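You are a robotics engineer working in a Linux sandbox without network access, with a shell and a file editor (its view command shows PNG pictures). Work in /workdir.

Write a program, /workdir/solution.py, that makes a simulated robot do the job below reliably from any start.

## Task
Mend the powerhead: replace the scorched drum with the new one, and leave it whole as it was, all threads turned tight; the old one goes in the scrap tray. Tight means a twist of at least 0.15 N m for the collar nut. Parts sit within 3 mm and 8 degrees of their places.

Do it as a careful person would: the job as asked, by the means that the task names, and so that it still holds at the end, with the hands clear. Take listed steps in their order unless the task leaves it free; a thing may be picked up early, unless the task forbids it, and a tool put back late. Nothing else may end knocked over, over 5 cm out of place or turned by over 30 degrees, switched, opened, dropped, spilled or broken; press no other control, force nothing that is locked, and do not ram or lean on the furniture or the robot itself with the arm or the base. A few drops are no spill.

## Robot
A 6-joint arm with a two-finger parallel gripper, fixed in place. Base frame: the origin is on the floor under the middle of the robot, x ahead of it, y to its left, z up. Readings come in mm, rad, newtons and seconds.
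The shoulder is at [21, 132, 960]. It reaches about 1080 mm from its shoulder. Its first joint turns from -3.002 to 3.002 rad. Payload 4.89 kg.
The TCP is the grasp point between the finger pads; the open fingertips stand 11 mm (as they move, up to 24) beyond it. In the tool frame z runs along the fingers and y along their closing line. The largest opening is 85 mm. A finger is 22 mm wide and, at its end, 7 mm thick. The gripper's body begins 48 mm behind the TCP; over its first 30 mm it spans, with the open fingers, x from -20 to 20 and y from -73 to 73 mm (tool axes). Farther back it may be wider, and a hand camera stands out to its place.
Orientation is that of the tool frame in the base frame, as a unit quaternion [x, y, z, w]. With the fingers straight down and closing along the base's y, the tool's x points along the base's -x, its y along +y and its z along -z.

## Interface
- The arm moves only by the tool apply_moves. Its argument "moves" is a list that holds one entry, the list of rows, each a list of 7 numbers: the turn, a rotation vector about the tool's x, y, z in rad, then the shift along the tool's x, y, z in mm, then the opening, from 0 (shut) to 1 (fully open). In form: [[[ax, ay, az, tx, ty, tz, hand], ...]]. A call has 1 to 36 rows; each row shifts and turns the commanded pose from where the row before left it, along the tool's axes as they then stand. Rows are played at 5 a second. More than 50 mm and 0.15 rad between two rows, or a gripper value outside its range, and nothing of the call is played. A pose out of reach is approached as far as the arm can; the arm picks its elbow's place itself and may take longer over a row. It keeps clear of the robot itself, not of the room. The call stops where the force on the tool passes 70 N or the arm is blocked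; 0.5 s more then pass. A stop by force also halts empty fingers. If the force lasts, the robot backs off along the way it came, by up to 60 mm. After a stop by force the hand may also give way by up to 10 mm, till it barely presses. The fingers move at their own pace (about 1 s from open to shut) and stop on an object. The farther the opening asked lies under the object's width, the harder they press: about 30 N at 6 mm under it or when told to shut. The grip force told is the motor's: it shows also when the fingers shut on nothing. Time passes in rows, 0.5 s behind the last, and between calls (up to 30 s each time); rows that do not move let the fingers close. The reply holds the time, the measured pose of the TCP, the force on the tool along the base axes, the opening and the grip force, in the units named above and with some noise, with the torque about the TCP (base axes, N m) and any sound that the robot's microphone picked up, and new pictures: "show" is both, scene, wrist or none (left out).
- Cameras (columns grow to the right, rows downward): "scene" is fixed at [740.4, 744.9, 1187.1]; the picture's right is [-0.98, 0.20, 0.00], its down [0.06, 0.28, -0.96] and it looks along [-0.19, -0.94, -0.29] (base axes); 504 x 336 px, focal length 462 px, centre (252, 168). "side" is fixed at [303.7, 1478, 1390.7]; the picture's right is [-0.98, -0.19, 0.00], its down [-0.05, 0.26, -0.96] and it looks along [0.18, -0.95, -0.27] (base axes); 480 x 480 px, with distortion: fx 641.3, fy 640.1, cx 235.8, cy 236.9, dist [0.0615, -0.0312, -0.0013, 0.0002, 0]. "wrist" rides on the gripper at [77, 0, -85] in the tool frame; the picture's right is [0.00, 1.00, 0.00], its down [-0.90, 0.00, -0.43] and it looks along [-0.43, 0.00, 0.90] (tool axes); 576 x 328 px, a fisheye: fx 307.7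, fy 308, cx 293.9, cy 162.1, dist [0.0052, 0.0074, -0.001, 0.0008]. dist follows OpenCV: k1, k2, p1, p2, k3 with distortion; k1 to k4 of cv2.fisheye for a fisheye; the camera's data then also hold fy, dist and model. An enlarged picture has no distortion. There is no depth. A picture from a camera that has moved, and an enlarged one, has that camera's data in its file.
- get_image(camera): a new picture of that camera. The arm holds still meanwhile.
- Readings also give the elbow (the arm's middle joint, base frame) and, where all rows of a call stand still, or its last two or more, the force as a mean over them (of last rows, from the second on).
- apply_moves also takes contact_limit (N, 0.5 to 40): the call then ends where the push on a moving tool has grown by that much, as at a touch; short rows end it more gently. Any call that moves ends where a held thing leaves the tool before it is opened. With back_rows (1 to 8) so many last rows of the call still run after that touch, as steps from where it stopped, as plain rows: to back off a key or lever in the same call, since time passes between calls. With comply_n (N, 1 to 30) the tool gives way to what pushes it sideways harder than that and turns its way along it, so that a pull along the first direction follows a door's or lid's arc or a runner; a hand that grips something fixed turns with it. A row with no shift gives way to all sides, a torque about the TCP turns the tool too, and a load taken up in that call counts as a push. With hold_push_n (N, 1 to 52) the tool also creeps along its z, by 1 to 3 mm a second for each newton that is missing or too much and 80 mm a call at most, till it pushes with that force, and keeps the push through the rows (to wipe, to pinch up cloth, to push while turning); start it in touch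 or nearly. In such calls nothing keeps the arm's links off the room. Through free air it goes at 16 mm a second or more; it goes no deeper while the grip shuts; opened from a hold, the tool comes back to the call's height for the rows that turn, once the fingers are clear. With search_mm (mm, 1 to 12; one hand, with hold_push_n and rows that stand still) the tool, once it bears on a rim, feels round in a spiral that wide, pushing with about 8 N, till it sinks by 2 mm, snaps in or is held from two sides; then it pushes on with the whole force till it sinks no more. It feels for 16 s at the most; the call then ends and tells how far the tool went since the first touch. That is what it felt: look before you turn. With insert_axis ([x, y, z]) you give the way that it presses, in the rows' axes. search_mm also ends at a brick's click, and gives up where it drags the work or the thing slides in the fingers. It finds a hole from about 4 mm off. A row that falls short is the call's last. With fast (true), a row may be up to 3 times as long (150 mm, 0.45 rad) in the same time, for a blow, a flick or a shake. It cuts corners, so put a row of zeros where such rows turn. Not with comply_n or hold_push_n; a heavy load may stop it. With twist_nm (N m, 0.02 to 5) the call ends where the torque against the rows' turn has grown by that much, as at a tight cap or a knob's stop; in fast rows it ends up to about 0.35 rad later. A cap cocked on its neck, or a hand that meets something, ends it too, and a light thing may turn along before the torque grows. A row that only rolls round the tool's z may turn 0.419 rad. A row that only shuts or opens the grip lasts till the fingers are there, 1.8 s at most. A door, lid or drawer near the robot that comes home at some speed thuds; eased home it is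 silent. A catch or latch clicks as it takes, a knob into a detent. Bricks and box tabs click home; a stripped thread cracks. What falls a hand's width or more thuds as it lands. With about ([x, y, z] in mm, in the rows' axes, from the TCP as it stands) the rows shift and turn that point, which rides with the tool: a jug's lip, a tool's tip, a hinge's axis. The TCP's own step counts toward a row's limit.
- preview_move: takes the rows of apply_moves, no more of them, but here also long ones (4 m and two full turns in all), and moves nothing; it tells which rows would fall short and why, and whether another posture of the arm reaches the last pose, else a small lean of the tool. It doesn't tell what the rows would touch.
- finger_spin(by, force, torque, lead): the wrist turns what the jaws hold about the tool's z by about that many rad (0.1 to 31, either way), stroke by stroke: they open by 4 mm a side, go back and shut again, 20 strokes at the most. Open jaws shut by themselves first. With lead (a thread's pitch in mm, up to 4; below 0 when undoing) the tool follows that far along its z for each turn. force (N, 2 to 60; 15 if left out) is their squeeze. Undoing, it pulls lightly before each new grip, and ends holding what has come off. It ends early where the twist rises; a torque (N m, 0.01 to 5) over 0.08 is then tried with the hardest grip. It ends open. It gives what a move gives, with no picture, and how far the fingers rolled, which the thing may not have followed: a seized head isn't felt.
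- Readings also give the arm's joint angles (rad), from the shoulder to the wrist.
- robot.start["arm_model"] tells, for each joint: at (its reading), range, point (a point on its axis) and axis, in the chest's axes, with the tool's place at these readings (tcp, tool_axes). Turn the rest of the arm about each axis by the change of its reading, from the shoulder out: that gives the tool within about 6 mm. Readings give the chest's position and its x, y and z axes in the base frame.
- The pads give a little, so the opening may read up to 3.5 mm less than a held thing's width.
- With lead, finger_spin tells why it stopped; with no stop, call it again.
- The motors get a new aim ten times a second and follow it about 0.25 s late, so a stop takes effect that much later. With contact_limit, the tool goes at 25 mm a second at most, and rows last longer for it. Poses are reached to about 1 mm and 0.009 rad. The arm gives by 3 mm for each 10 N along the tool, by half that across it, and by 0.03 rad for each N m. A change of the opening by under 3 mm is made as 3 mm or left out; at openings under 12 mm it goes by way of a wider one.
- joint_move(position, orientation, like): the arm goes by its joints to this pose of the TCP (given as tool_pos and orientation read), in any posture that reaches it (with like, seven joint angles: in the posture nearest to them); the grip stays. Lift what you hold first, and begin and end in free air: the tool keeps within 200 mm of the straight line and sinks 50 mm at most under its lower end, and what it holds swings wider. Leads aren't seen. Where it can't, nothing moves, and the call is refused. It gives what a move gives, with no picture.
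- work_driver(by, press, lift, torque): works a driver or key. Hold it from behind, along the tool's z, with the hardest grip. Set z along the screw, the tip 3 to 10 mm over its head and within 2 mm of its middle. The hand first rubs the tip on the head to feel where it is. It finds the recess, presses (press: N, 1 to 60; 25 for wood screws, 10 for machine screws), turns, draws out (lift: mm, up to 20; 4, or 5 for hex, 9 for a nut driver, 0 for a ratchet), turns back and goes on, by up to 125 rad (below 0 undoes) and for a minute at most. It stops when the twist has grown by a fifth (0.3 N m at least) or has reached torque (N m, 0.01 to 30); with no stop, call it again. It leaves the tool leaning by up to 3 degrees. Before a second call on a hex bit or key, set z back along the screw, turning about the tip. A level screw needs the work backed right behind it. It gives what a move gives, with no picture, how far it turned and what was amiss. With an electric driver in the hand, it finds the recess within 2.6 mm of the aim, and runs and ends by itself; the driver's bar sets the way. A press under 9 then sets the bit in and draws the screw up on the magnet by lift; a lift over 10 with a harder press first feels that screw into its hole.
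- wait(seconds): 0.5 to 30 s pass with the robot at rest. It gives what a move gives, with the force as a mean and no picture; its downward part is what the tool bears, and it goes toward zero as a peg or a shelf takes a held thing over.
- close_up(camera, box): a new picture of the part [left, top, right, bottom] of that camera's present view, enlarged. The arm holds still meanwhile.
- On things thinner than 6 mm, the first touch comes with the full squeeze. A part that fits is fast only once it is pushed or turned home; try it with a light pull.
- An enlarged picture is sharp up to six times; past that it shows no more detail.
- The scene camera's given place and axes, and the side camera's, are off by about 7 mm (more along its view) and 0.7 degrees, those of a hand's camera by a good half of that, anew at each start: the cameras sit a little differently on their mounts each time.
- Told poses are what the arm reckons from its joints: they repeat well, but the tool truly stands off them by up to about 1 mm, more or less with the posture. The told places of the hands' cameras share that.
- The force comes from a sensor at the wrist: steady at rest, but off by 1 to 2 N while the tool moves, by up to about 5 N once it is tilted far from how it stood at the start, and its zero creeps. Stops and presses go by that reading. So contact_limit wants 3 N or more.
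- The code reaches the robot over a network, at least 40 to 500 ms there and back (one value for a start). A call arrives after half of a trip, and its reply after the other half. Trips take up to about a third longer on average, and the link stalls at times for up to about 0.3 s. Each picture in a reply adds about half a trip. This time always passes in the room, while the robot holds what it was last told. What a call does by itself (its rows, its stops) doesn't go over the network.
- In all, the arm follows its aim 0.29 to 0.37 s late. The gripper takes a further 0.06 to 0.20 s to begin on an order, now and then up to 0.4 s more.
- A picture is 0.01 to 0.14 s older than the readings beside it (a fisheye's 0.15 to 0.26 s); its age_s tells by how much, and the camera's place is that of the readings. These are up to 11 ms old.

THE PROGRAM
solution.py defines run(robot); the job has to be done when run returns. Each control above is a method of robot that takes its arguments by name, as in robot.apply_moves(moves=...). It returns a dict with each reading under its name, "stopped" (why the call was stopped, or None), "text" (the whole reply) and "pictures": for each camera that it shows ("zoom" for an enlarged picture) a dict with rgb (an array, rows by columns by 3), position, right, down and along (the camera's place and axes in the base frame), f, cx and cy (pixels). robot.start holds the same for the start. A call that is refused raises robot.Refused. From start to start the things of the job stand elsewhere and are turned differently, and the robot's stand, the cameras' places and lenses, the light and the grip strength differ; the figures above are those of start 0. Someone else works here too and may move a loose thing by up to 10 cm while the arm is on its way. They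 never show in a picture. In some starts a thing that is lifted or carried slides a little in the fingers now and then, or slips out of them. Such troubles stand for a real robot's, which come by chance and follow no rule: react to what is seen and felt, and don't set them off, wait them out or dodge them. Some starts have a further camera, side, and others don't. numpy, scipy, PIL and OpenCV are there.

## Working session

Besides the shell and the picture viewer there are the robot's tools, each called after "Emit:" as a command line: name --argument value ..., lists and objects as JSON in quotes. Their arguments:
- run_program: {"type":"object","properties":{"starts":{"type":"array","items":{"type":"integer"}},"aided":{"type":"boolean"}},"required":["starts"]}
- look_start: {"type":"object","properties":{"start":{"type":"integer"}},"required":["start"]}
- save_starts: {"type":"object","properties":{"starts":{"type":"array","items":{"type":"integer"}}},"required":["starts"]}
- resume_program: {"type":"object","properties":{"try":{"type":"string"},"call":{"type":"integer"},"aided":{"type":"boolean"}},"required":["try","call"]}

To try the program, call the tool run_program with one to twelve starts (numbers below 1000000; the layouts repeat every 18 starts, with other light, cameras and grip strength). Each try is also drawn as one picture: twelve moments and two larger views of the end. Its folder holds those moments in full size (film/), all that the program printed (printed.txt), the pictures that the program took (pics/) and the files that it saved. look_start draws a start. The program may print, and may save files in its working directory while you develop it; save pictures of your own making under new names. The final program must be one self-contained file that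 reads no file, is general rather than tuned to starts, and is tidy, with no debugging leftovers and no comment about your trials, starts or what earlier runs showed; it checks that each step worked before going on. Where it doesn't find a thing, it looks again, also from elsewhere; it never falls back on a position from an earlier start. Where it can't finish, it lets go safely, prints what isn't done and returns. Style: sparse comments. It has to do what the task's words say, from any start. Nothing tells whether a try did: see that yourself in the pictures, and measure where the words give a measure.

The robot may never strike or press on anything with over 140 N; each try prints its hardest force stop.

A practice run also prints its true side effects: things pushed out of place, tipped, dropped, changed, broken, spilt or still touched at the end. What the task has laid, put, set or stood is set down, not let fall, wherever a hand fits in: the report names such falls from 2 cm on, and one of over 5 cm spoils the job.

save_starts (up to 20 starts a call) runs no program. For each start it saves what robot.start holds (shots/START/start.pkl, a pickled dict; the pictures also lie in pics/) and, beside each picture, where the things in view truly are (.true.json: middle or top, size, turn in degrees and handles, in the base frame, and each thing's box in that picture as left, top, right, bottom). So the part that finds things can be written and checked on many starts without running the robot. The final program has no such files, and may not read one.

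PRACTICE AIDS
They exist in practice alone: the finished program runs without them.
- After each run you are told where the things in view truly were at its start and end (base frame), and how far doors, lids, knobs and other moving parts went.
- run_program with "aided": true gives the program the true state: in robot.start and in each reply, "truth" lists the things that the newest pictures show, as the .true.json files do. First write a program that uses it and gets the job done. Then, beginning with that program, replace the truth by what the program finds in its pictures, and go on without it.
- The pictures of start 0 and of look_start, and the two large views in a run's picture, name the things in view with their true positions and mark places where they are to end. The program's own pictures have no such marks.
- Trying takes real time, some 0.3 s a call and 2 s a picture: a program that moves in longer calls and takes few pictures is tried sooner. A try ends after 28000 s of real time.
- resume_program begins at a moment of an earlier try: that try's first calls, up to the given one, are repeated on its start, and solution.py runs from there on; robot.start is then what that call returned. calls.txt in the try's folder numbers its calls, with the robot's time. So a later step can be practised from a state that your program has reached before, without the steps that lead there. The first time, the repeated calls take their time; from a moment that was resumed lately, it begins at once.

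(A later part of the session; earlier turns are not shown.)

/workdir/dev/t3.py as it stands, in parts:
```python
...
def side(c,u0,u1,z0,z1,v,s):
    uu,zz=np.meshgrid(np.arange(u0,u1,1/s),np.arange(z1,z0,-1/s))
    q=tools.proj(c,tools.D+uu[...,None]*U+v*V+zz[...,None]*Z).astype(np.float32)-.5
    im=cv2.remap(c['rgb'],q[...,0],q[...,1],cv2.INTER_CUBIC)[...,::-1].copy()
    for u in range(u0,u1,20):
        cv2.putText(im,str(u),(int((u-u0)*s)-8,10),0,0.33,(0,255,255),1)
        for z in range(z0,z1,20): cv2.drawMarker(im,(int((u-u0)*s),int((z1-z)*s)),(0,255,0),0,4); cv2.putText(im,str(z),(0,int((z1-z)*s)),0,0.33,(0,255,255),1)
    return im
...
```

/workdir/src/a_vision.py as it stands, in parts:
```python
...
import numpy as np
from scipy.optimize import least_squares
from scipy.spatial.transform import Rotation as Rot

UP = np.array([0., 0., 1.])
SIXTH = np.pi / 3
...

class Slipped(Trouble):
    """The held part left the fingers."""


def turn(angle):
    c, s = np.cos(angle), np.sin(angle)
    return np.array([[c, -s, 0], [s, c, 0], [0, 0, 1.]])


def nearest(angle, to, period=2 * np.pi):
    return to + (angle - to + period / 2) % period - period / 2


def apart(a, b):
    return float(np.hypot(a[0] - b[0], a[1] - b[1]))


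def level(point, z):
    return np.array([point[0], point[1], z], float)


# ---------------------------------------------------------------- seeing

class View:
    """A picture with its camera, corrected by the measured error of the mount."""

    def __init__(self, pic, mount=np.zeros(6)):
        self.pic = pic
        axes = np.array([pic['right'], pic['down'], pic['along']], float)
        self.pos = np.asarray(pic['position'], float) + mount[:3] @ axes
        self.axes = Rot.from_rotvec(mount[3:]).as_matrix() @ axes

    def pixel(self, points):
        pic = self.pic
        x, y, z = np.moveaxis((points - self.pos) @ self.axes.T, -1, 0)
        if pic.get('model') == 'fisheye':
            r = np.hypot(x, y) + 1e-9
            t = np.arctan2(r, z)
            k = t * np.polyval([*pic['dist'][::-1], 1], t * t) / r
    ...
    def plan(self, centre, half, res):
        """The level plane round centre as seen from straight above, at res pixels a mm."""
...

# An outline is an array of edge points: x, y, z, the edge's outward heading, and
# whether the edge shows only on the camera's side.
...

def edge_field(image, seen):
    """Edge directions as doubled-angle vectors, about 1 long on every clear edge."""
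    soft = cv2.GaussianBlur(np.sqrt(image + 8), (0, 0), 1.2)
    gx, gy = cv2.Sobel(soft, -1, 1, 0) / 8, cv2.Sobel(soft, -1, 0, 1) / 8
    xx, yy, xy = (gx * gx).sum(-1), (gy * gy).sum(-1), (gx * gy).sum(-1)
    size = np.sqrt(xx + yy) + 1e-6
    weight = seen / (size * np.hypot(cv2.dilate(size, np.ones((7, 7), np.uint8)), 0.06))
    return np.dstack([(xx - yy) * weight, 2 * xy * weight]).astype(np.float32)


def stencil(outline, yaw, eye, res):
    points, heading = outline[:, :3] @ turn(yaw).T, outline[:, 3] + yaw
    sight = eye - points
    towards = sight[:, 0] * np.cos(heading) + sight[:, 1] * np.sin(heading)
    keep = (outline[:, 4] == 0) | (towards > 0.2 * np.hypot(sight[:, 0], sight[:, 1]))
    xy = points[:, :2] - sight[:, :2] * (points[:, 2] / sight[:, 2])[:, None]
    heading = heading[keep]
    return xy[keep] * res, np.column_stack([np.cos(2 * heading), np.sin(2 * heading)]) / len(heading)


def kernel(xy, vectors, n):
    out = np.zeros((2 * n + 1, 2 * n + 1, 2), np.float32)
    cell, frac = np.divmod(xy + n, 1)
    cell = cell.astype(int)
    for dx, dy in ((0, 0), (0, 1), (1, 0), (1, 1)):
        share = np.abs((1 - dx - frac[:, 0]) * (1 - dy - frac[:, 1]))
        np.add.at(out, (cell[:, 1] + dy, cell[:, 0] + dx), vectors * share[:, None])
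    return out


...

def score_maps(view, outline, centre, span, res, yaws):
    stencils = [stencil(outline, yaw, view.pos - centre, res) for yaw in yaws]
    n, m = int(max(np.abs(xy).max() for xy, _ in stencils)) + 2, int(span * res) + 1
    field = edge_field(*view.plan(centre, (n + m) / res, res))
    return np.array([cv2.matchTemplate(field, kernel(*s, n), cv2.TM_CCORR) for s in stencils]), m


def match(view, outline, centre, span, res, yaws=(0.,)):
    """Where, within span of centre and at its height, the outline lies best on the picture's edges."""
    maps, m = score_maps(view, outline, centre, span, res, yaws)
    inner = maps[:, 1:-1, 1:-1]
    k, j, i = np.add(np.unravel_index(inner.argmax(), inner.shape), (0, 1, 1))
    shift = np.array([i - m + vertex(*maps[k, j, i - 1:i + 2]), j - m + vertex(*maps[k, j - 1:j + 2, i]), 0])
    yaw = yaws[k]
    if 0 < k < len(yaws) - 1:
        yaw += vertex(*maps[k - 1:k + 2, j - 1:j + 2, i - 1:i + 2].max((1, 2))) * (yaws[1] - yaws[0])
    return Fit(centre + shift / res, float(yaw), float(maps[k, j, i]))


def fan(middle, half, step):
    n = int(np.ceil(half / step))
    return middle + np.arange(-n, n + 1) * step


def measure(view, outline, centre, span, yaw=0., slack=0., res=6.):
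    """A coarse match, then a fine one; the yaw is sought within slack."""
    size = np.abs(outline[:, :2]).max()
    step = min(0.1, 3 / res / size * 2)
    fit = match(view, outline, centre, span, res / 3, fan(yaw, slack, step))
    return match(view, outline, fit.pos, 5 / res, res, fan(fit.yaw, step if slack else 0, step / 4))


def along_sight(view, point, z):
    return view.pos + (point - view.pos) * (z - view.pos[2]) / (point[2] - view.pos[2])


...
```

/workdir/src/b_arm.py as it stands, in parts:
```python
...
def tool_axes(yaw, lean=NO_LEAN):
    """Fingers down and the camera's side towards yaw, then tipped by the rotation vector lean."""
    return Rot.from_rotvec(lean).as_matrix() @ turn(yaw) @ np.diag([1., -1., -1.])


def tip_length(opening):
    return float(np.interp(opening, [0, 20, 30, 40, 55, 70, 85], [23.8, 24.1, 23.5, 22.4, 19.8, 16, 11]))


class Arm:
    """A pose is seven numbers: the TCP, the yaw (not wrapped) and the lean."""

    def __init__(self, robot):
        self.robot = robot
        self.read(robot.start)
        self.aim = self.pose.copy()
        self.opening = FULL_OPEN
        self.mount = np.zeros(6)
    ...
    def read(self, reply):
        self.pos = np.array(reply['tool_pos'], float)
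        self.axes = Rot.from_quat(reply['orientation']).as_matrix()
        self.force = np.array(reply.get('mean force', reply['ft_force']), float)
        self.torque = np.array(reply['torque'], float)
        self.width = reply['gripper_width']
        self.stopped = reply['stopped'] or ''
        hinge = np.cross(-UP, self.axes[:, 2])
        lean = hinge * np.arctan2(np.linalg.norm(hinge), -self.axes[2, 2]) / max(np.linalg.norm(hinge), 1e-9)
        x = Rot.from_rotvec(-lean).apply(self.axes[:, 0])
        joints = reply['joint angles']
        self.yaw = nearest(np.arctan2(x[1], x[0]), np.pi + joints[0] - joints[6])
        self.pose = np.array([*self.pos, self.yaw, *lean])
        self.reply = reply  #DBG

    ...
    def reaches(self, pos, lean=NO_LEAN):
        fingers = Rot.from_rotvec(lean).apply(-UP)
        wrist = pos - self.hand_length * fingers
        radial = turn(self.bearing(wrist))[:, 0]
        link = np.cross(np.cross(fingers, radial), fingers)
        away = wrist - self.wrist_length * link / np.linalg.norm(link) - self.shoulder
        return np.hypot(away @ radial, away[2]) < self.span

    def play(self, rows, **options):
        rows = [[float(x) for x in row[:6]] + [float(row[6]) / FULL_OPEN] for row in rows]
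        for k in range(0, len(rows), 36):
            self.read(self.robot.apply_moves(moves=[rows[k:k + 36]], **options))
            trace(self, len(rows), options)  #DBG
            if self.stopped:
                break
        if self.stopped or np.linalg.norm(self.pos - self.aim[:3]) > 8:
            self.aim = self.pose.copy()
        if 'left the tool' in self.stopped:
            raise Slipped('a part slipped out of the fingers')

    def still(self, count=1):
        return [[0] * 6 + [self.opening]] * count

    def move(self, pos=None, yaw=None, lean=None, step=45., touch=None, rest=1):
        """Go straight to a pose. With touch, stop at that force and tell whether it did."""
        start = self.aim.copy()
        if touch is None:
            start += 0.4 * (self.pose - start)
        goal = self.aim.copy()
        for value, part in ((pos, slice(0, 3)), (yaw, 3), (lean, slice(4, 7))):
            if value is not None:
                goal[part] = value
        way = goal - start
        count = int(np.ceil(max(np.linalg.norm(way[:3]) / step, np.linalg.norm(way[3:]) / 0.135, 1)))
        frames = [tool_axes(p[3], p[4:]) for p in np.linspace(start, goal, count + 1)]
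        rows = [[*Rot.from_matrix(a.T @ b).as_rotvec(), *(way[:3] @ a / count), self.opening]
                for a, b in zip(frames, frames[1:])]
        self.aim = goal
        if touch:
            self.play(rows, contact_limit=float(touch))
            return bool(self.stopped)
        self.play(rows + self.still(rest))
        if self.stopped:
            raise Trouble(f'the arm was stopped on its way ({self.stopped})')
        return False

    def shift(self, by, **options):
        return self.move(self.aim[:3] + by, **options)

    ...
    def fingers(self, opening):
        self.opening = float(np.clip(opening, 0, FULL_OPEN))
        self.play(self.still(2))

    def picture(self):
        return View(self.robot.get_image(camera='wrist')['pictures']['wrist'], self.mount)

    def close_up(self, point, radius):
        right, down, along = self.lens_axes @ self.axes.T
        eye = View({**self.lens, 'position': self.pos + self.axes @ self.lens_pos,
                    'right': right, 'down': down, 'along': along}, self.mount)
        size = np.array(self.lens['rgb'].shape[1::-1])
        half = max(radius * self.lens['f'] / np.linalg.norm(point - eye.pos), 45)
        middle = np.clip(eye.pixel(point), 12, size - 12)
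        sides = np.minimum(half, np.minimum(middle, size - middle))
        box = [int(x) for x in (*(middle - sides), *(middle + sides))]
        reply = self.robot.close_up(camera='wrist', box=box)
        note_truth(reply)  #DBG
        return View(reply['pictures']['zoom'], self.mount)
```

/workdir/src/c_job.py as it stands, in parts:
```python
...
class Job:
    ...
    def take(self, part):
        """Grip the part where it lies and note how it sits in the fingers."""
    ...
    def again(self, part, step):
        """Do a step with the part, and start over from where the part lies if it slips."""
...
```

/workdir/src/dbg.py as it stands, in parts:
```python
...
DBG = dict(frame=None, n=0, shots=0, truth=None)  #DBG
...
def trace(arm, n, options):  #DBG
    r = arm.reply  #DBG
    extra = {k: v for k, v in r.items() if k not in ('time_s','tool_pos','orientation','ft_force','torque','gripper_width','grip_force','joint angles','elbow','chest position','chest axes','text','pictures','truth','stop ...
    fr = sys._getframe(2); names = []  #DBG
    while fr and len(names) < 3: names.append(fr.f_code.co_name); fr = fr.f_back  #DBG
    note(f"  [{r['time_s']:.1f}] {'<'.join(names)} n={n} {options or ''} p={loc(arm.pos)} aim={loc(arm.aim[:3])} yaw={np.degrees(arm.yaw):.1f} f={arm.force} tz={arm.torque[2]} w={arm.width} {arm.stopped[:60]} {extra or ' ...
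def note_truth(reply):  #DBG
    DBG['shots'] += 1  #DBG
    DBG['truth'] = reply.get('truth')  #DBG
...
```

View /tmp/m.png

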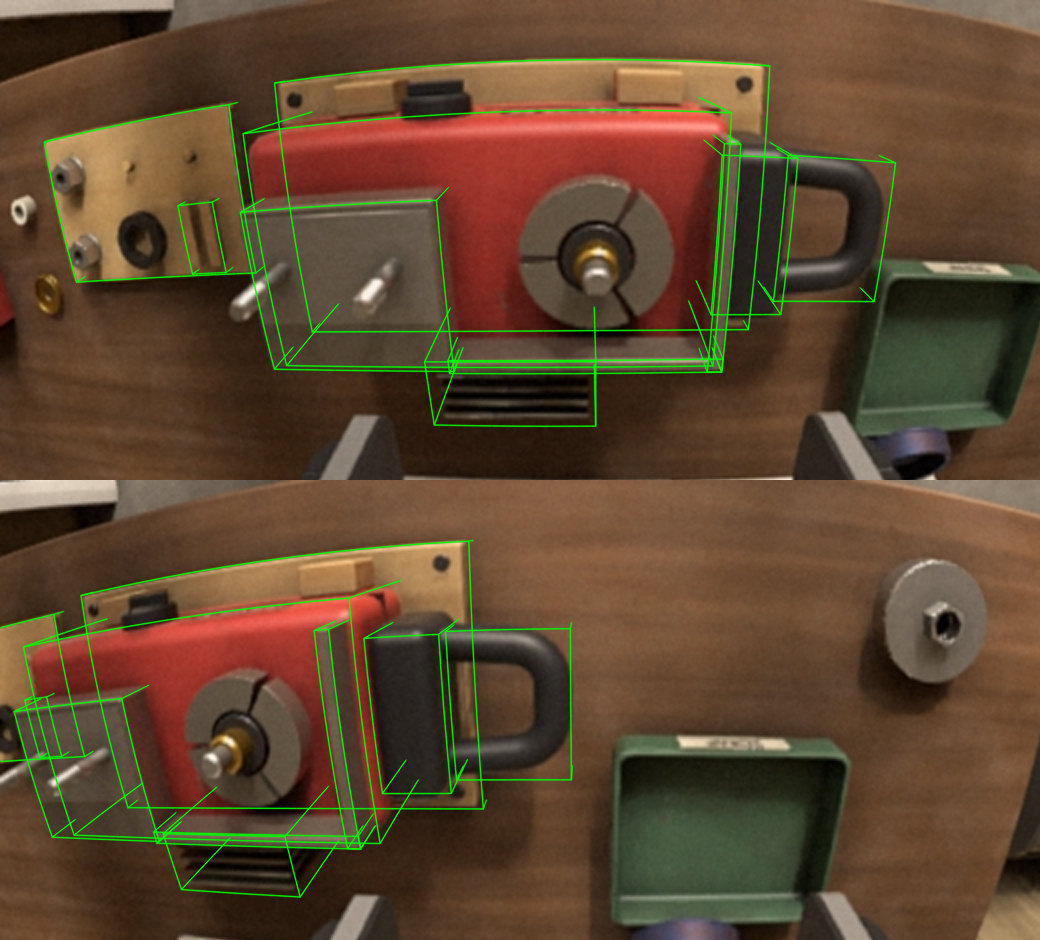

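```bash
cd /workdir && for n in "collar nut" "new drum" "rim sprocket" "cup washer"; do echo $n; grep -h "^lowered $n" runs/011_start*/log.txt | sed 's/.*short //' | awk '{printf "%.1f ", $1}'; echo; done; for s in 1 4 8 10 11; do grep -B5 'fingers<let_go<screw_on' runs/011_start$s/log.txt | grep -o 'tz=[-0-9.]*' | tr '\n' ' '; echo; done; for s in 1 4 8; do grep 'shift<unscrew' runs/011_start$s/log.txt | sed 's/.*p=\[\([^]]*\)\].*f=/\1 /' | cut -c1-70 | head -8; done; grep -h '^fitted' runs/011_start{1,4,8}/log.txt | cut -c1-80; grep -h '^spot' runs/011_start*/log.txt | sed 's/spot \([a-z ]*\) #.*s=\([0-9.]*\).*/\1 \2/' | sort | awk '{k=$1" "$2; a[k]=a[k]" "$3} END{for(k in a) print k, substr(a[k],1,60)}'
```

```text
collar nut
5.6 5.6 -0.1 -0.1 -1.0 -0.9 -1.9 1.4 -2.1 -1.5 -1.6 -1.8 -0.4 -0.8 3.1 3.1 2.9 2.6 
new drum
0.8 0.3 0.4 0.5 0.4 -0.9 0.1 -0.8 
rim sprocket
0.3 0.4 1.0 1.0 0.5 -0.4 0.7 0.5 0.6 0.4 
cup washer
-0.7 -0.6 -0.4 -0.9 -0.4 -1.5 -0.2 -1.2 
tz=0.03 tz=0.03 tz=0.08 tz=0.3 tz=0.59 tz=0.0 tz=0.03 tz=0.03 tz=0.04 tz=0.23 tz=0.53 tz=0.01 
tz=0.05 tz=0.04 tz=0.06 tz=0.1 tz=0.35 tz=0.02 tz=0.04 tz=0.06 tz=0.09 tz=0.29 tz=0.65 tz=0.04 
tz=0.01 tz=0.0 tz=0.02 tz=0.07 tz=0.31 tz=0.0 tz=0.01 tz=0.02 tz=0.04 tz=0.25 tz=0.44 tz=0.0 
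tz=0.03 tz=0.02 tz=0.06 tz=0.09 tz=0.32 tz=0.0 tz=0.12 tz=0.12 tz=-0.01 tz=0.09 tz=0.56 tz=-0.02 
tz=0.01 tz=0.02 tz=0.06 tz=0.29 tz=0.61 tz=-0.01 tz=0.02 tz=0.03 tz=0.02 tz=0.22 tz=0.57 tz=-0.01 
126.03  -0.11 888.3  [-1.  -0.2 -0.1] tz=0.01 w=18.9 stopped in row 4:
125.96  -0.04 888.3  [-3.5  0.5  0.5] tz=0.03 w=18.9  
125.4   0.1 893.5 [-0.4  0.1 -0.2] tz=-0.01 w=18.9  
 77.67   0.15 887.5  [-0.2 -0.5 -0.9] tz=0.01 w=18.9 stopped in row 4:
 77.67   0.15 887.5  [-2.5 -2.7 -0.5] tz=0.02 w=18.9  
 77.45   0.08 892.2  [-1.4 -2.  -1.5] tz=0.01 w=18.9  
124.8   0.  887.4 [-0.2  1.1 -1.4] tz=0.05 w=18.9 stopped in row 4: th
124.8   0.  887.4 [-0.1  3.2 -0.6] tz=0.04 w=18.9  
124.73   0.07 892.4  [-0.1 -0.2 -0.8] tz=0.02 w=18.9  
 76.57  -0.22 887.2  [ 0.   0.4 -0.6] tz=0.04 w=18.9 stopped in row 4:
 76.64  -0.15 887.2  [ 0.4  2.7 -0.4] tz=0.06 w=18.9  
 77.07  -0.28 892.4  [-0.4  0.1 -0.5] tz=0.02 w=18.9  
125.52  -0.05 888.1  [-0.1  0.1 -1.2] tz=0.03 w=18.9 stopped in row 4:
125.52  -0.05 888.1  [-0.3  0.2 -0.9] tz=0.03 w=18.9  
125.02  -0.12 892.9  [ 0.1  0.1 -1.2] tz=-0.01 w=18.9  
 77.43   0.22 887.8  [-0.6  0.  -0.6] tz=0.01 w=18.9 stopped in row 4:
 77.43   0.22 887.8  [-0.5 -0.6 -0.3] tz=0.0 w=18.9  
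 77.65   0.44 892.8  [ 0.2  0.  -1. ] tz=0.0 w=19.2  
fitted new drum #33: [ -0.64  -0.28 834.24] yaw=47.2 s=0.53 T[  0.17  -1.02 821.
fitted rim sprocket #37: [ -0.05   0.45 833.24] yaw=225.4 s=0.71 T[  0.88  -0.31
fitted cup washer #41: [ -0.26  -0.72 841.24] yaw=225.0 s=0.58 T[  0.17  -1.02 8
fitted retaining collar #45: [ -0.16   0.3  848.24] yaw=225.6 s=0.66 T[  0.17  -
fitted clutch cover #49: [ 13.47   0.65 866.24] yaw=224.9 s=0.87 T[ 46.84   0.41
fitted new drum #33: [  0.04  -0.82 834.04] yaw=46.9 s=0.54 T[ -0.86  -0.49 821.
fitted rim sprocket #39: [ -0.18  -0.8  833.04] yaw=230.1 s=0.66 T[ -0.15  -1.2 
fitted cup washer #43: [ -0.11  -1.24 841.04] yaw=224.3 s=0.58 T[ -0.86  -0.49 8
fitted retaining collar #47: [  0.1    0.18 848.04] yaw=225.2 s=0.77 T[ -0.15   
fitted clutch cover #51: [ 14.29  -0.19 866.04] yaw=225.0 s=0.90 T[ 45.81  -0.28
fitted new drum #36: [  0.06   0.15 834.44] yaw=47.9 s=0.57 T[  1.     0.05 821.
fitted rim sprocket #40: [  0.35   0.13 833.44] yaw=226.8 s=0.67 T[  1.     0.05
fitted cup washer #44: [ -0.28  -0.69 841.44] yaw=225.9 s=0.56 T[  0.29  -0.66 8
fitted retaining collar #48: [ -0.37   0.4  848.44] yaw=224.7 s=0.82 T[  0.29  -
fitted clutch cover #52: [ 14.2    0.35 866.44] yaw=224.9 s=0.91 T[ 47.67   0.2 
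retaining collar  0.60 0.61 0.70 0.72 0.72 0.72 0.73 0.73 0.74 0.74 0.75 0.75
clutch cover  0.31 0.83 0.87 0.87 0.87 0.87 0.88 0.88 0.88 0.89 0.89 0.89
new drum  0.60 0.61 0.63 0.64 0.66 0.69 0.70 0.73
scorched drum  0.07 0.61 0.64 0.66 0.66 0.66 0.67 0.68 0.68 0.70 0.70 0.71
cup washer  0.55 0.57 0.58 0.59 0.60 0.60 0.60 0.60 0.61 0.61 0.61 0.66
rim sprocket  0.65 0.66 0.67 0.69 0.69 0.69 0.70 0.72 0.72 0.73 0.74 0.76
collar nut  0.12 0.35 0.38 0.64 0.65 0.65 0.66 0.67 0.69 0.69 0.69 0.70
```

```bash
cd /workdir && mkdir -p old && cp -r src old/src_v1 && python3 - <<'E'
p='src/a_vision.py'
s=open(p).read()
s=s.replace("from scipy.optimize import least_squares\n","from scipy.ndimage import maximum_filter1d\nfrom scipy.optimize import least_squares, minimize\n")
s=s.replace('''class Slipped(Trouble):
    """The held part left the fingers."""
''','''class Retry(Trouble):
    """A step did not work, but can be begun again."""


class Slipped(Retry):
    """The held part left the fingers."""
''')
s=s.replace('''def level(point, z):
    return np.array([point[0], point[1], z], float)
''','''def level(point, z):
    return np.array([point[0], point[1], z], float)


def fan(middle, half, step):
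    n = int(np.ceil(half / step))
    return middle + np.arange(-n, n + 1) * step


def circle(diameter, sides=24, at=(0, 0)):
    a = (np.arange(sides) + 0.5) * 2 * np.pi / sides
    return diameter / 2 * np.column_stack([np.cos(a), np.sin(a)]) + at


def hexagon(flats):
    return circle(flats * 2 / np.sqrt(3), 6)


def oblong(length, width, at=(0, 0)):
    return np.array([[1, 1], [-1, 1], [-1, -1], [1, -1]]) * [length / 2, width / 2] + at
''')
a=s.index("# An outline is an array"); b=s.index("def edge_field")
s=s[:a]+'''def rim(corners, z=0., facing=False, spacing=0.2):
    """An outline: edge points as x, y, z, outward heading, and whether they show only on the camera's side."""
    sides = []
    for p, q in zip(corners, np.roll(corners, -1, 0)):
        n = max(round(np.linalg.norm(q - p) / spacing), 1)
        rest = np.tile([z, np.arctan2(p[0] - q[0], q[1] - p[1]), facing], (n, 1))
        sides.append(np.column_stack([p + (q - p) * (np.arange(n)[:, None] + 0.5) / n, rest]))
    return np.vstack(sides)


def ring(diameter, z=0., facing=False):
    return rim(circle(diameter, int(diameter * 16)), z, facing)


def join(*outlines):
    return np.vstack(outlines)


def heading(angles):
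    return np.column_stack([np.cos(angles), np.sin(angles), np.zeros(len(angles))])


'''+s[b:]
a=s.index("def stencil("); b=s.index("def kernel(")
s=s[:a]+'''def sketch(points, tangents, eye):
    """Where edge points fall on the level plane through the origin, and their doubled-angle normals."""
    a, b = (p[:, :2] - (eye - p)[:, :2] * (p[:, 2] / (eye - p)[:, 2])[:, None] for p in (points, points + 0.1 * tangents))
    run = (b - a) @ [1, 1j] + 1e-9
    normals = -run * run / abs(run) / abs(run).sum()
    return a, np.column_stack([normals.real, normals.imag])


def stencil(outline, yaw, eye):
    points, outward = outline[:, :3] @ turn(yaw).T, heading(outline[:, 3] + yaw)
    sight = eye - points
    keep = (outline[:, 4] == 0) | ((sight * outward).sum(1) > 0.2 * np.hypot(sight[:, 0], sight[:, 1]))
    return sketch(points[keep], np.cross(UP, outward[keep]), eye)


'''+s[b:]
a=s.index("def score_maps("); b=s.index("    inner = maps[")
s=s[:a]+'''def match(view, outline, centre, span, res, yaws=(0.,)):
    """Where, within span of centre and at its height, the outline lies best on the picture's edges."""
    stencils = [stencil(outline, yaw, view.pos - centre) for yaw in yaws]
    n, m = int(max(np.abs(xy).max() for xy, _ in stencils) * res) + 2, int(span * res) + 1
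    field = edge_field(*view.plan(centre, (n + m) / res, res))
    maps = np.array([cv2.matchTemplate(field, kernel(xy * res, normals, n), cv2.TM_CCORR) for xy, normals in stencils])
'''+s[b:]
a=s.rindex("def fan("); b=s.index("def measure(")
s=s[:a]+s[b:]
a=s.index("def along_sight(")
s=s[:a]+'''def along_sight(view, points, z):
    away = points - view.pos
    return view.pos + away * (z - view.pos[2]) / away[..., 2:]


def patches(mask, centre, res):
    """Middle and area of each patch in the mask of a plan, the largest first."""
    mask = cv2.morphologyEx(mask.astype(np.uint8), cv2.MORPH_OPEN, np.ones((3, 3)))
    count, _, stats, middles = cv2.connectedComponentsWithStats(mask)
    found = [(centre + np.append((middles[k] - len(mask) // 2) / res, 0), stats[k, cv2.CC_STAT_AREA] / res ** 2)
             for k in range(1, count)]
    return sorted(found, key=lambda patch: -patch[1])


def biggest_patch(view, tone, centre, half, res):
    image, seen = view.plan(centre, half, res)
    return (patches(tone(*np.moveaxis(image, -1, 0)) & seen, centre, res) or [(centre, 0.)])[0]


def red(r, g, b):
    return (r > 1.9 * g + 10) & (r > 1.7 * b + 10)


def green(r, g, b):
    return (g > 1.08 * r + 2) & (g > b + 2)


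def blue(r, g, b):
    return (b > 1.08 * r + 2) & (b > 1.04 * g)


def changes(before, after, centre, known, res=0.8):
    """Patches round centre where two pictures from one place differ, outside the known clouds of points."""
    (old, seen), (new, _) = (view.plan(centre, 230, res) for view in (before, after))
    old, new = (cv2.GaussianBlur(np.sqrt(image + 8), (0, 0), 1.2) for image in (old, new))
    new *= np.median(old[seen] / new[seen], axis=0)
    near = np.ones((3, 3))
    mask = (np.maximum(new - cv2.dilate(old, near), cv2.erode(old, near) - new).max(-1) > 0.7) & seen
    mask = cv2.morphologyEx(mask.astype(np.uint8), cv2.MORPH_CLOSE, np.ones((5, 5)))
    for cloud in known:
        hull = cv2.convexHull(((along_sight(after, cloud, centre[2]) - centre)[:, :2] * res + len(mask) // 2).astype(np.int32))
        cv2.polylines(cv2.fillConvexPoly(mask, hull, 0), [hull], True, 0, 9)
    return patches(mask, centre, res)


class Shape:
    """Upright prisms (corners, top, bottom): the solid ones less the hollow ones."""

    def __init__(self, solid, hollow):
        self.solid, self.hollow = solid, hollow
        self.cloud = join(*(rim(corners, z, spacing=16) for corners, *ends in solid for z in ends))[:, :3]
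        self.middle = (self.cloud.min(0) + self.cloud.max(0)) / 2
        self.size = np.linalg.norm(self.cloud - self.middle, axis=1).max()
        self.faces = [[(rim(c, spacing=1e9), top, bottom) for c, top, bottom in prisms] for prisms in (solid, hollow)]
        spacing, edges = self.size / 16, []
        for corners, top, bottom in solid + hollow:
            for z in (top, bottom):
                loop = rim(corners, z, spacing=spacing)
                out = heading(loop[:, 3])
                real = sum(self.holds(loop[:, :3] + a * out + b * UP) for a in (-0.1, 0.1) for b in (-0.1, 0.1)) % 2 == 1
                edges.append(np.hstack([loop[:, :3], np.cross(UP, out), 0 * out, 0 * out])[real])
            outs = heading(rim(corners, spacing=1e9)[:, 3])
            for corner, a, b in zip(corners, outs, np.roll(outs, 1, 0)):
                line = np.array([level(corner, z) for z in np.arange(bottom + spacing / 2, top, spacing)]).reshape(-1, 3)
                line = line[self.holds(line - 0.1 * (a + b)) != self.holds(line + 0.1 * (a + b))]
                smooth = a @ b > 0.9
                edges.append(np.hstack([line, np.tile([*UP, *(a * smooth), *(b * smooth)], (len(line), 1))]))
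        self.edges = np.vstack(edges)

    def holds(self, points, margin=0.):
        def within(prisms, margin):
            inside = np.zeros(points.shape[:-1], bool)
            for sides, top, bottom in prisms:
                out = heading(sides[:, 3])
                between = (points[..., 2] < top - margin) & (points[..., 2] > bottom + margin)
                inside[between] |= (points[between] @ out.T < (sides[:, :3] * out).sum(1) - margin).all(-1)
            return inside

        return within(self.faces[0], margin) & ~within(self.faces[1], -margin)

    def showing(self, axes, eye):
        """Points and tangents of the edges seen from eye, about the middle of the turned shape."""
        eye = eye @ axes + self.middle
        points, tangents, a, b = np.split(self.edges, 4, axis=1)
        sight = eye - points
        sight /= np.linalg.norm(sight, axis=1)[:, None]
        keep = (a * sight).sum(1) * (b * sight).sum(1) <= 0
        rays = points[keep] + np.geomspace(0.03, 1.8, 14)[:, None, None] * self.size * sight[keep]
        keep[keep] = ~self.holds(rays, 0.05).any(0)
        return (points[keep] - self.middle) @ axes.T, tangents[keep] @ axes.T


def locate(views, shape, centre, span, attitudes):
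    """Score, middle and axes of the shape, however it lies, from several views."""
    res = 14 / shape.size
    n, m = 30, int(1.7 * span * res)
    fields = {k: [edge_field(*view.plan(centre, (n + m) / res, k * res)) for view in views] for k in (1, 2, 4)}
    eyes = [view.pos - centre for view in views]
    across = fan(0, span, 1 / res)
    grid = np.stack(np.meshgrid(across, across, fan(0, 0.7 * span, 2 / res)), -1).reshape(-1, 3)
    cells = [np.clip(np.rint((along_sight(view, centre + grid, centre[2]) - centre)[:, :2] * res) + m, 0, 2 * m).astype(int)
             @ [1, 2 * m + 1] for view in views]
    guesses = []
    for axes in attitudes:
        total = 0
        for eye, field, cell in zip(eyes, fields[1], cells):
            xy, normals = sketch(*shape.showing(axes, eye), eye)
            total = total + cv2.matchTemplate(field, kernel(xy * res, normals, n), cv2.TM_CCORR).ravel()[cell]
        guesses.append((total.max(), grid[total.argmax()], axes))

    def polish(offset, axes, k):
        edges = [shape.showing(axes, eye - offset) for eye in eyes]

        def cost(x):
            twist, total = Rot.from_rotvec(x[3:] / shape.size).as_matrix().T, 0
            for (points, tangents), eye, field in zip(edges, eyes, fields[k]):
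                xy, normals = sketch(points @ twist + offset + x[:3], tangents @ twist, eye)
                cell = (xy * k * res + len(field) // 2).astype(np.float32)
                total -= (cv2.remap(field, cell[None], None, cv2.INTER_LINEAR)[0] * normals).sum()
            return total / len(views)

        simplex = np.vstack([np.zeros(6), np.eye(6)]) * 2 / (k * res)
        found = minimize(cost, simplex[0], method='Nelder-Mead', options=dict(initial_simplex=simplex, xatol=0.05, fatol=1e-3))
        return -found.fun, offset + found.x[:3], Rot.from_rotvec(found.x[3:] / shape.size).as_matrix() @ axes

    for count, k in ((20, 1), (10, 2), (4, 4), (1, 4)):
        guesses = [polish(offset, axes, k) for _, offset, axes in sorted(guesses, key=lambda guess: -guess[0])[:count]]
    score, offset, axes = guesses[0]
    return score, centre + offset, axes

'''
open(p,'w').write(s)

p='src/b_arm.py'
s=open(p).read()
s=s.replace('''def tip_length(opening):''','''def yaw_and_lean(axes):
    hinge = np.cross(-UP, axes[:, 2])
    lean = hinge * np.arctan2(np.linalg.norm(hinge), -axes[2, 2]) / max(np.linalg.norm(hinge), 1e-9)
    x = Rot.from_rotvec(-lean).apply(axes[:, 0])
    return np.arctan2(x[1], x[0]), lean


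def tip_length(opening):''')
s=s.replace('''class Arm:''','''def hand_cloud(*openings):
    """Points on the hand's surface, in the tool's axes."""
    points = [(*xy, z) for z, size in ((-95, 78), (-140, 78), (-190, 80), (-240, 120)) for xy in circle(size, 10)]
    points += [(x, y, z) for x, half, z in ((96, 17, -90), (70, 17, -78), (-58, 22, -84), (20, 24, -48), (-20, 24, -48))
               for y in (-half, 0, half)]
    for opening in openings:
        tip, half = tip_length(opening), opening / 2
        finger = [(11, half + out, tip - back) for out, back in ((0, 0), (7, 0), (0, 12), (8, 12), (0, 25), (12, 25))]
        finger += [(18, half + 14, tip - 36), (18, half + 32, tip - 40), (20, 63 + 0.24 * half, -50)]
        points += [(a * x, b * y, z) for x, y, z in finger for a in (-1, 0, 1) for b in (-1, 1)]
    return np.array(points, float)


class Arm:''')
a=s.index("        hinge = np.cross(-UP, self.axes"); b=s.index("        self.pose = np.array([*self.pos")
s=s[:a]+'''        yaw, lean = yaw_and_lean(self.axes)
        joints = reply['joint angles']
        self.yaw = nearest(yaw, np.pi + joints[0] - joints[6])
'''+s[b:]
s=s.replace('''    def play(self, rows''','''    def within_reach(self, pos):
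        while not self.reaches(pos):
            pos = pos + 10 * level(self.shoulder - pos, 0) / apart(self.shoulder, pos)
        return pos

    def play(self, rows''')
a=s.index("    def move(self, pos=None"); b=s.index("    def shift(self")
s=s[:a]+'''    def follow(self, poses, step=45., touch=None, rest=1):
        """Go straight from pose to pose. With touch, stop at that force and tell whether it did."""
        start = self.aim if touch else self.aim + 0.4 * (self.pose - self.aim)
        rows = []
        for a, b in zip([start, *poses], poses):
            way = b - a
            count = int(np.ceil(max(np.linalg.norm(way[:3]) / step, (abs(way[3]) + np.linalg.norm(way[4:])) / 0.14, 1)))
            frames = [tool_axes(p[3], p[4:]) for p in np.linspace(a, b, count + 1)]
            rows += [[*Rot.from_matrix(r.T @ s).as_rotvec(), *(way[:3] @ r / count), self.opening]
                     for r, s in zip(frames, frames[1:])]
        self.aim = poses[-1].copy()
        if touch:
            self.play(rows, contact_limit=float(touch))
            return bool(self.stopped)
        rows = sabotage(self, rows)  #DBG
        self.play(rows + self.still(rest))
        if self.stopped:
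            raise Retry(f'the arm was stopped on its way ({self.stopped})')
        return False

    def move(self, pos, yaw=None, **options):
        return self.follow([np.array([*pos, self.aim[3] if yaw is None else yaw, *self.aim[4:]])], **options)

'''+s[b:]
s=s.replace("            trace(self, len(rows), options)  #DBG\n","            trace(self, len(rows), options, k + 36 >= len(rows))  #DBG\n")
a=s.index("    def picture(self):"); b=s.index("    def close_up(")
s=s[:a]+'''    def view(self, reply, name):
        self.read(reply)
        note_truth(reply, self)  #DBG
        return View({**reply['pictures'][name], 'position': self.pos + self.axes @ self.lens_pos}, self.mount)

    def picture(self):
        return self.view(self.robot.get_image(camera='wrist'), 'wrist')

'''+s[b:]
a=s.index("        reply = self.robot.close_up(")
s=s[:a]+"        return self.view(self.robot.close_up(camera='wrist', box=box), 'zoom')\n\n"
open(p,'w').write(s)
E
cat > src/c_bench.py <<'E'

# ---------------------------------------------------------------- the powerhead and its parts

# The powerhead's frame: u from the crankshaft towards the studs, v towards the leaflet, z above the bench.
STUDS = (77., 125.)
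STUD_TOP = 144.
SHAFT_TOP = 126.3
HUB_TOP = 114.
BLOCK = (13.8, 0., 146.)
BOARD_TOP = 10.
TRAY_RIM, TRAY_FLOOR = 28., 4.
FRONT_EDGE = -112.
BENCH_GUESS = 720.
PITCH = 1.25
TIGHT = 0.3

# Blocks: the ranges of u, v and z, and a radius by which they are widened.
POWERHEAD_BLOCKS = [
    (-900, 900, -200, 400, -30, 0, 0), (-88, 168, -73, 73, 0, 12, 0), (-50, 130, -70, 70, 0, 40, 0),
    (-58, 147, -55, 55, 0, 85, 0), (48, 82, -72, -55, 0, 72, 0), (0, 78, 55, 90, 0, 80, 0),
    (-51, -45, -46, 46, 0, 106, 0), (-51, 60, 40, 46, 0, 106, 0), (58, 141, -26, 45, 0, 106, 0),
    (0, 0, 0, 0, 0, 100, 29), (0, 0, 0, 0, 0, SHAFT_TOP, 5), *((u, u, 0, 0, 0, STUD_TOP, 4) for u in STUDS),
    (-85, -58, -36, 36, 30, 72, 0), (-130, -130, -26, 26, 41, 59, 9), *((-130, -85, v, v, 41, 59, 9) for v in (-26, 26))]
LEAFLET_BLOCKS = [(u, 345, v + z / 3, 400, z, z + 45, 0) for u, v in ((-170, 90), (-255, 175)) for z in range(0, 270, 45)]
BOARD_BLOCKS = [(-80, 80, -50, 50, 0, BOARD_TOP, 0), (-64, -38, 3, 46, 0, 18, 0), *((u, u, -23, -23, 0, 16, 3) for u in (-50, 0))]
TRAY_BLOCKS = [(-65, 65, -55, 55, 0, TRAY_FLOOR, 0), *((u, u, -54, 54, 0, TRAY_RIM, 2) for u in (-63, 63)),
               *((-64, 64, v, v, 0, TRAY_RIM, 2) for v in (-53, 53))]

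SLOTS = [oblong(2.65, 48, at=(7 * k, 0)) for k in (-1, 0, 1)]
LABEL = rim(oblong(46, 12))
VENTS = join(*map(rim, SLOTS))
NUT_FACE = join(rim(hexagon(19)), ring(8.6))
COVER_FACE = join(LABEL, VENTS + [-46.7, 0, -14, 0, 0])
COVER_WHOLE = join(COVER_FACE, rim(oblong(194, 92, at=(32.2, 0)), -14))
SHAFT_END = join(ring(7.4), ring(10, -1.3))
TRAY = join(rim(oblong(130, 110)), rim(oblong(124, 104)))
BOARD = rim(oblong(160, 100))


class Frame:
    def __init__(self, origin, yaw):
        self.origin, self.yaw = origin, yaw

    def at(self, u, v, z=0.):
        return self.origin + turn(self.yaw) @ [u, v, z]

    def local(self, points):
        return (points - self.origin) @ turn(self.yaw)


class Obstacles:
    """Groups of blocks, each in a frame of its own."""

    def __init__(self, groups):
        self.groups = [(frame, np.array(blocks, float).T) for frame, blocks in groups]
        self.bottoms, self.tops = (np.concatenate([b[k] + frame.origin[2] for frame, b in self.groups]) for k in (4, 5))

    def beside(self, points):
        """Level distance from each point to each block."""
        distances = []
        for frame, (u0, u1, v0, v1, _, _, radius) in self.groups:
            u, v = frame.local(points).T[:2, :, None]
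            distances.append(np.hypot(u - np.clip(u, u0, u1), v - np.clip(v, v0, v1)) - radius)
        return np.maximum(np.hstack(distances), 0)

    def gaps(self, points):
        z = points[:, 2:]
        return np.hypot(self.beside(points), z - np.clip(z, self.bottoms, self.tops)).min(1)

    def floors(self, points, margin=0.):
        return np.where(self.beside(points) <= margin, self.tops, self.tops[0]).max(1)

    def overhang(self, points):
        return ((self.beside(points) < 8) & (self.bottoms > points[:, 2].max())).any()

    def support(self, place, radius):
        """Height of what a thing of that radius would lie on."""
        return np.median(self.floors(place + 0.8 * radius * heading(fan(0, 2.5, 1))))


@dataclass(eq=False)
class Part:
    name: str
    outline: np.ndarray
    shape: Shape
    width: float            # between the fingers
    depth: float            # how far below its top the fingertips go
    seat: float             # height of its top when fitted
    period: float = 0.      # turn after which it looks the same; 0 if round
    reversible: bool = False
    ahead: float = 0.       # from its top's middle to where it is gripped
    home: np.ndarray = None
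    pos: np.ndarray = None  # its top's middle, as last seen
    axes: np.ndarray = None
    lost: bool = False

    def __post_init__(self):
        self.height = -self.shape.cloud[:, 2].min()
        self.radius = np.hypot(*self.outline[:, :2].T).max()

    @property
    def yaw(self):
        return np.arctan2(self.axes[1, 0], self.axes[0, 0])

    @property
    def upright(self):
        return self.axes[2, 2] > np.cos(0.12)

    def put(self, pos, yaw):
        self.pos, self.axes = np.array(pos), turn(yaw)

    def cloud(self):
        return self.pos + self.shape.cloud @ self.axes.T

    def blocks(self):
        return [(*corners[:, 0].take([1, 0]), *corners[:, 1].take([2, 0]), bottom, top, 0) if len(corners) == 4
                else (0, 0, 0, 0, bottom, top, np.hypot(*corners[0])) for corners, top, bottom in self.shape.solid]

    def attitudes(self):
        """Ways to lie, about a quarter of a radian apart."""
        most = 1.1 if self.ahead else np.pi / 2 if self.reversible else np.pi
        spins = np.arange(0, self.period - 0.01, SIXTH / 3) if self.period else [0.]
        return [Rot.from_rotvec(tilt * hinge).as_matrix() @ turn(spin) for tilt in np.arange(0, most + 0.01, np.pi / 12)
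                for hinge in heading(np.linspace(0, 2 * np.pi, max(round(22 * np.sin(tilt)), 1), endpoint=False))
                for spin in spins]


def make_nut():
    shape = Shape([(hexagon(19), 0, -11.5), (circle(24), -11.5, -13)], [(circle(8.6), 1, -14)])
    return Part('collar nut', join(NUT_FACE, ring(24, -11.5, True)), shape, 19, 10, 145, SIXTH)


def make_cover():
    marks = [(oblong(46, 12), 1, -0.3), *((slot + [-46.7, 0], -13, -14.3) for slot in SLOTS),
             *((circle(9, at=(u - BLOCK[0], 0)), -13, -20) for u in STUDS)]
    shape = Shape([(oblong(52, 26), 0, -14), (oblong(194, 92, at=(32.2, 0)), -14, -40)], marks)
    return Part('clutch cover', COVER_FACE, shape, 26, 12, BLOCK[2], 2 * np.pi, ahead=14)


def make_collar():
    shape = Shape([(circle(18), 0, -11)], [(circle(11), 1, -12)])
    return Part('retaining collar', join(ring(18), ring(11), ring(18, -11, True)), shape, 18, 6.2, 128, reversible=True)


def make_washer():
    shape = Shape([(circle(30), 0, -5.5)], [(circle(27), 1, -3.5), (circle(11), 1, -7)])
    return Part('cup washer', join(ring(29.7), ring(27), ring(11, -3.5)), shape, 30, 4.8, 120.4)


def make_sprocket():
    shape = Shape([(circle(36), 0, -9)], [(hexagon(21.8), 1, -10)])
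    return Part('rim sprocket', join(ring(36), rim(hexagon(21.8))), shape, 36, 8, 113, SIXTH, reversible=True)


def make_drum(name):
    shape = Shape([(hexagon(21), 0, -10), (circle(68), -10, -27.5)], [(circle(16.8), 1, -28), (circle(62), -13, -28)])
    return Part(name, join(rim(hexagon(20.9)), ring(16.9), ring(68, -10)[::3]), shape, 21, 9.2, HUB_TOP, SIXTH)

E
git -C /workdir status >/dev/null 2>&1; rm src/c_job.py; ls src
```

```text
a_vision.py
b_arm.py
c_bench.py
dbg.py
```

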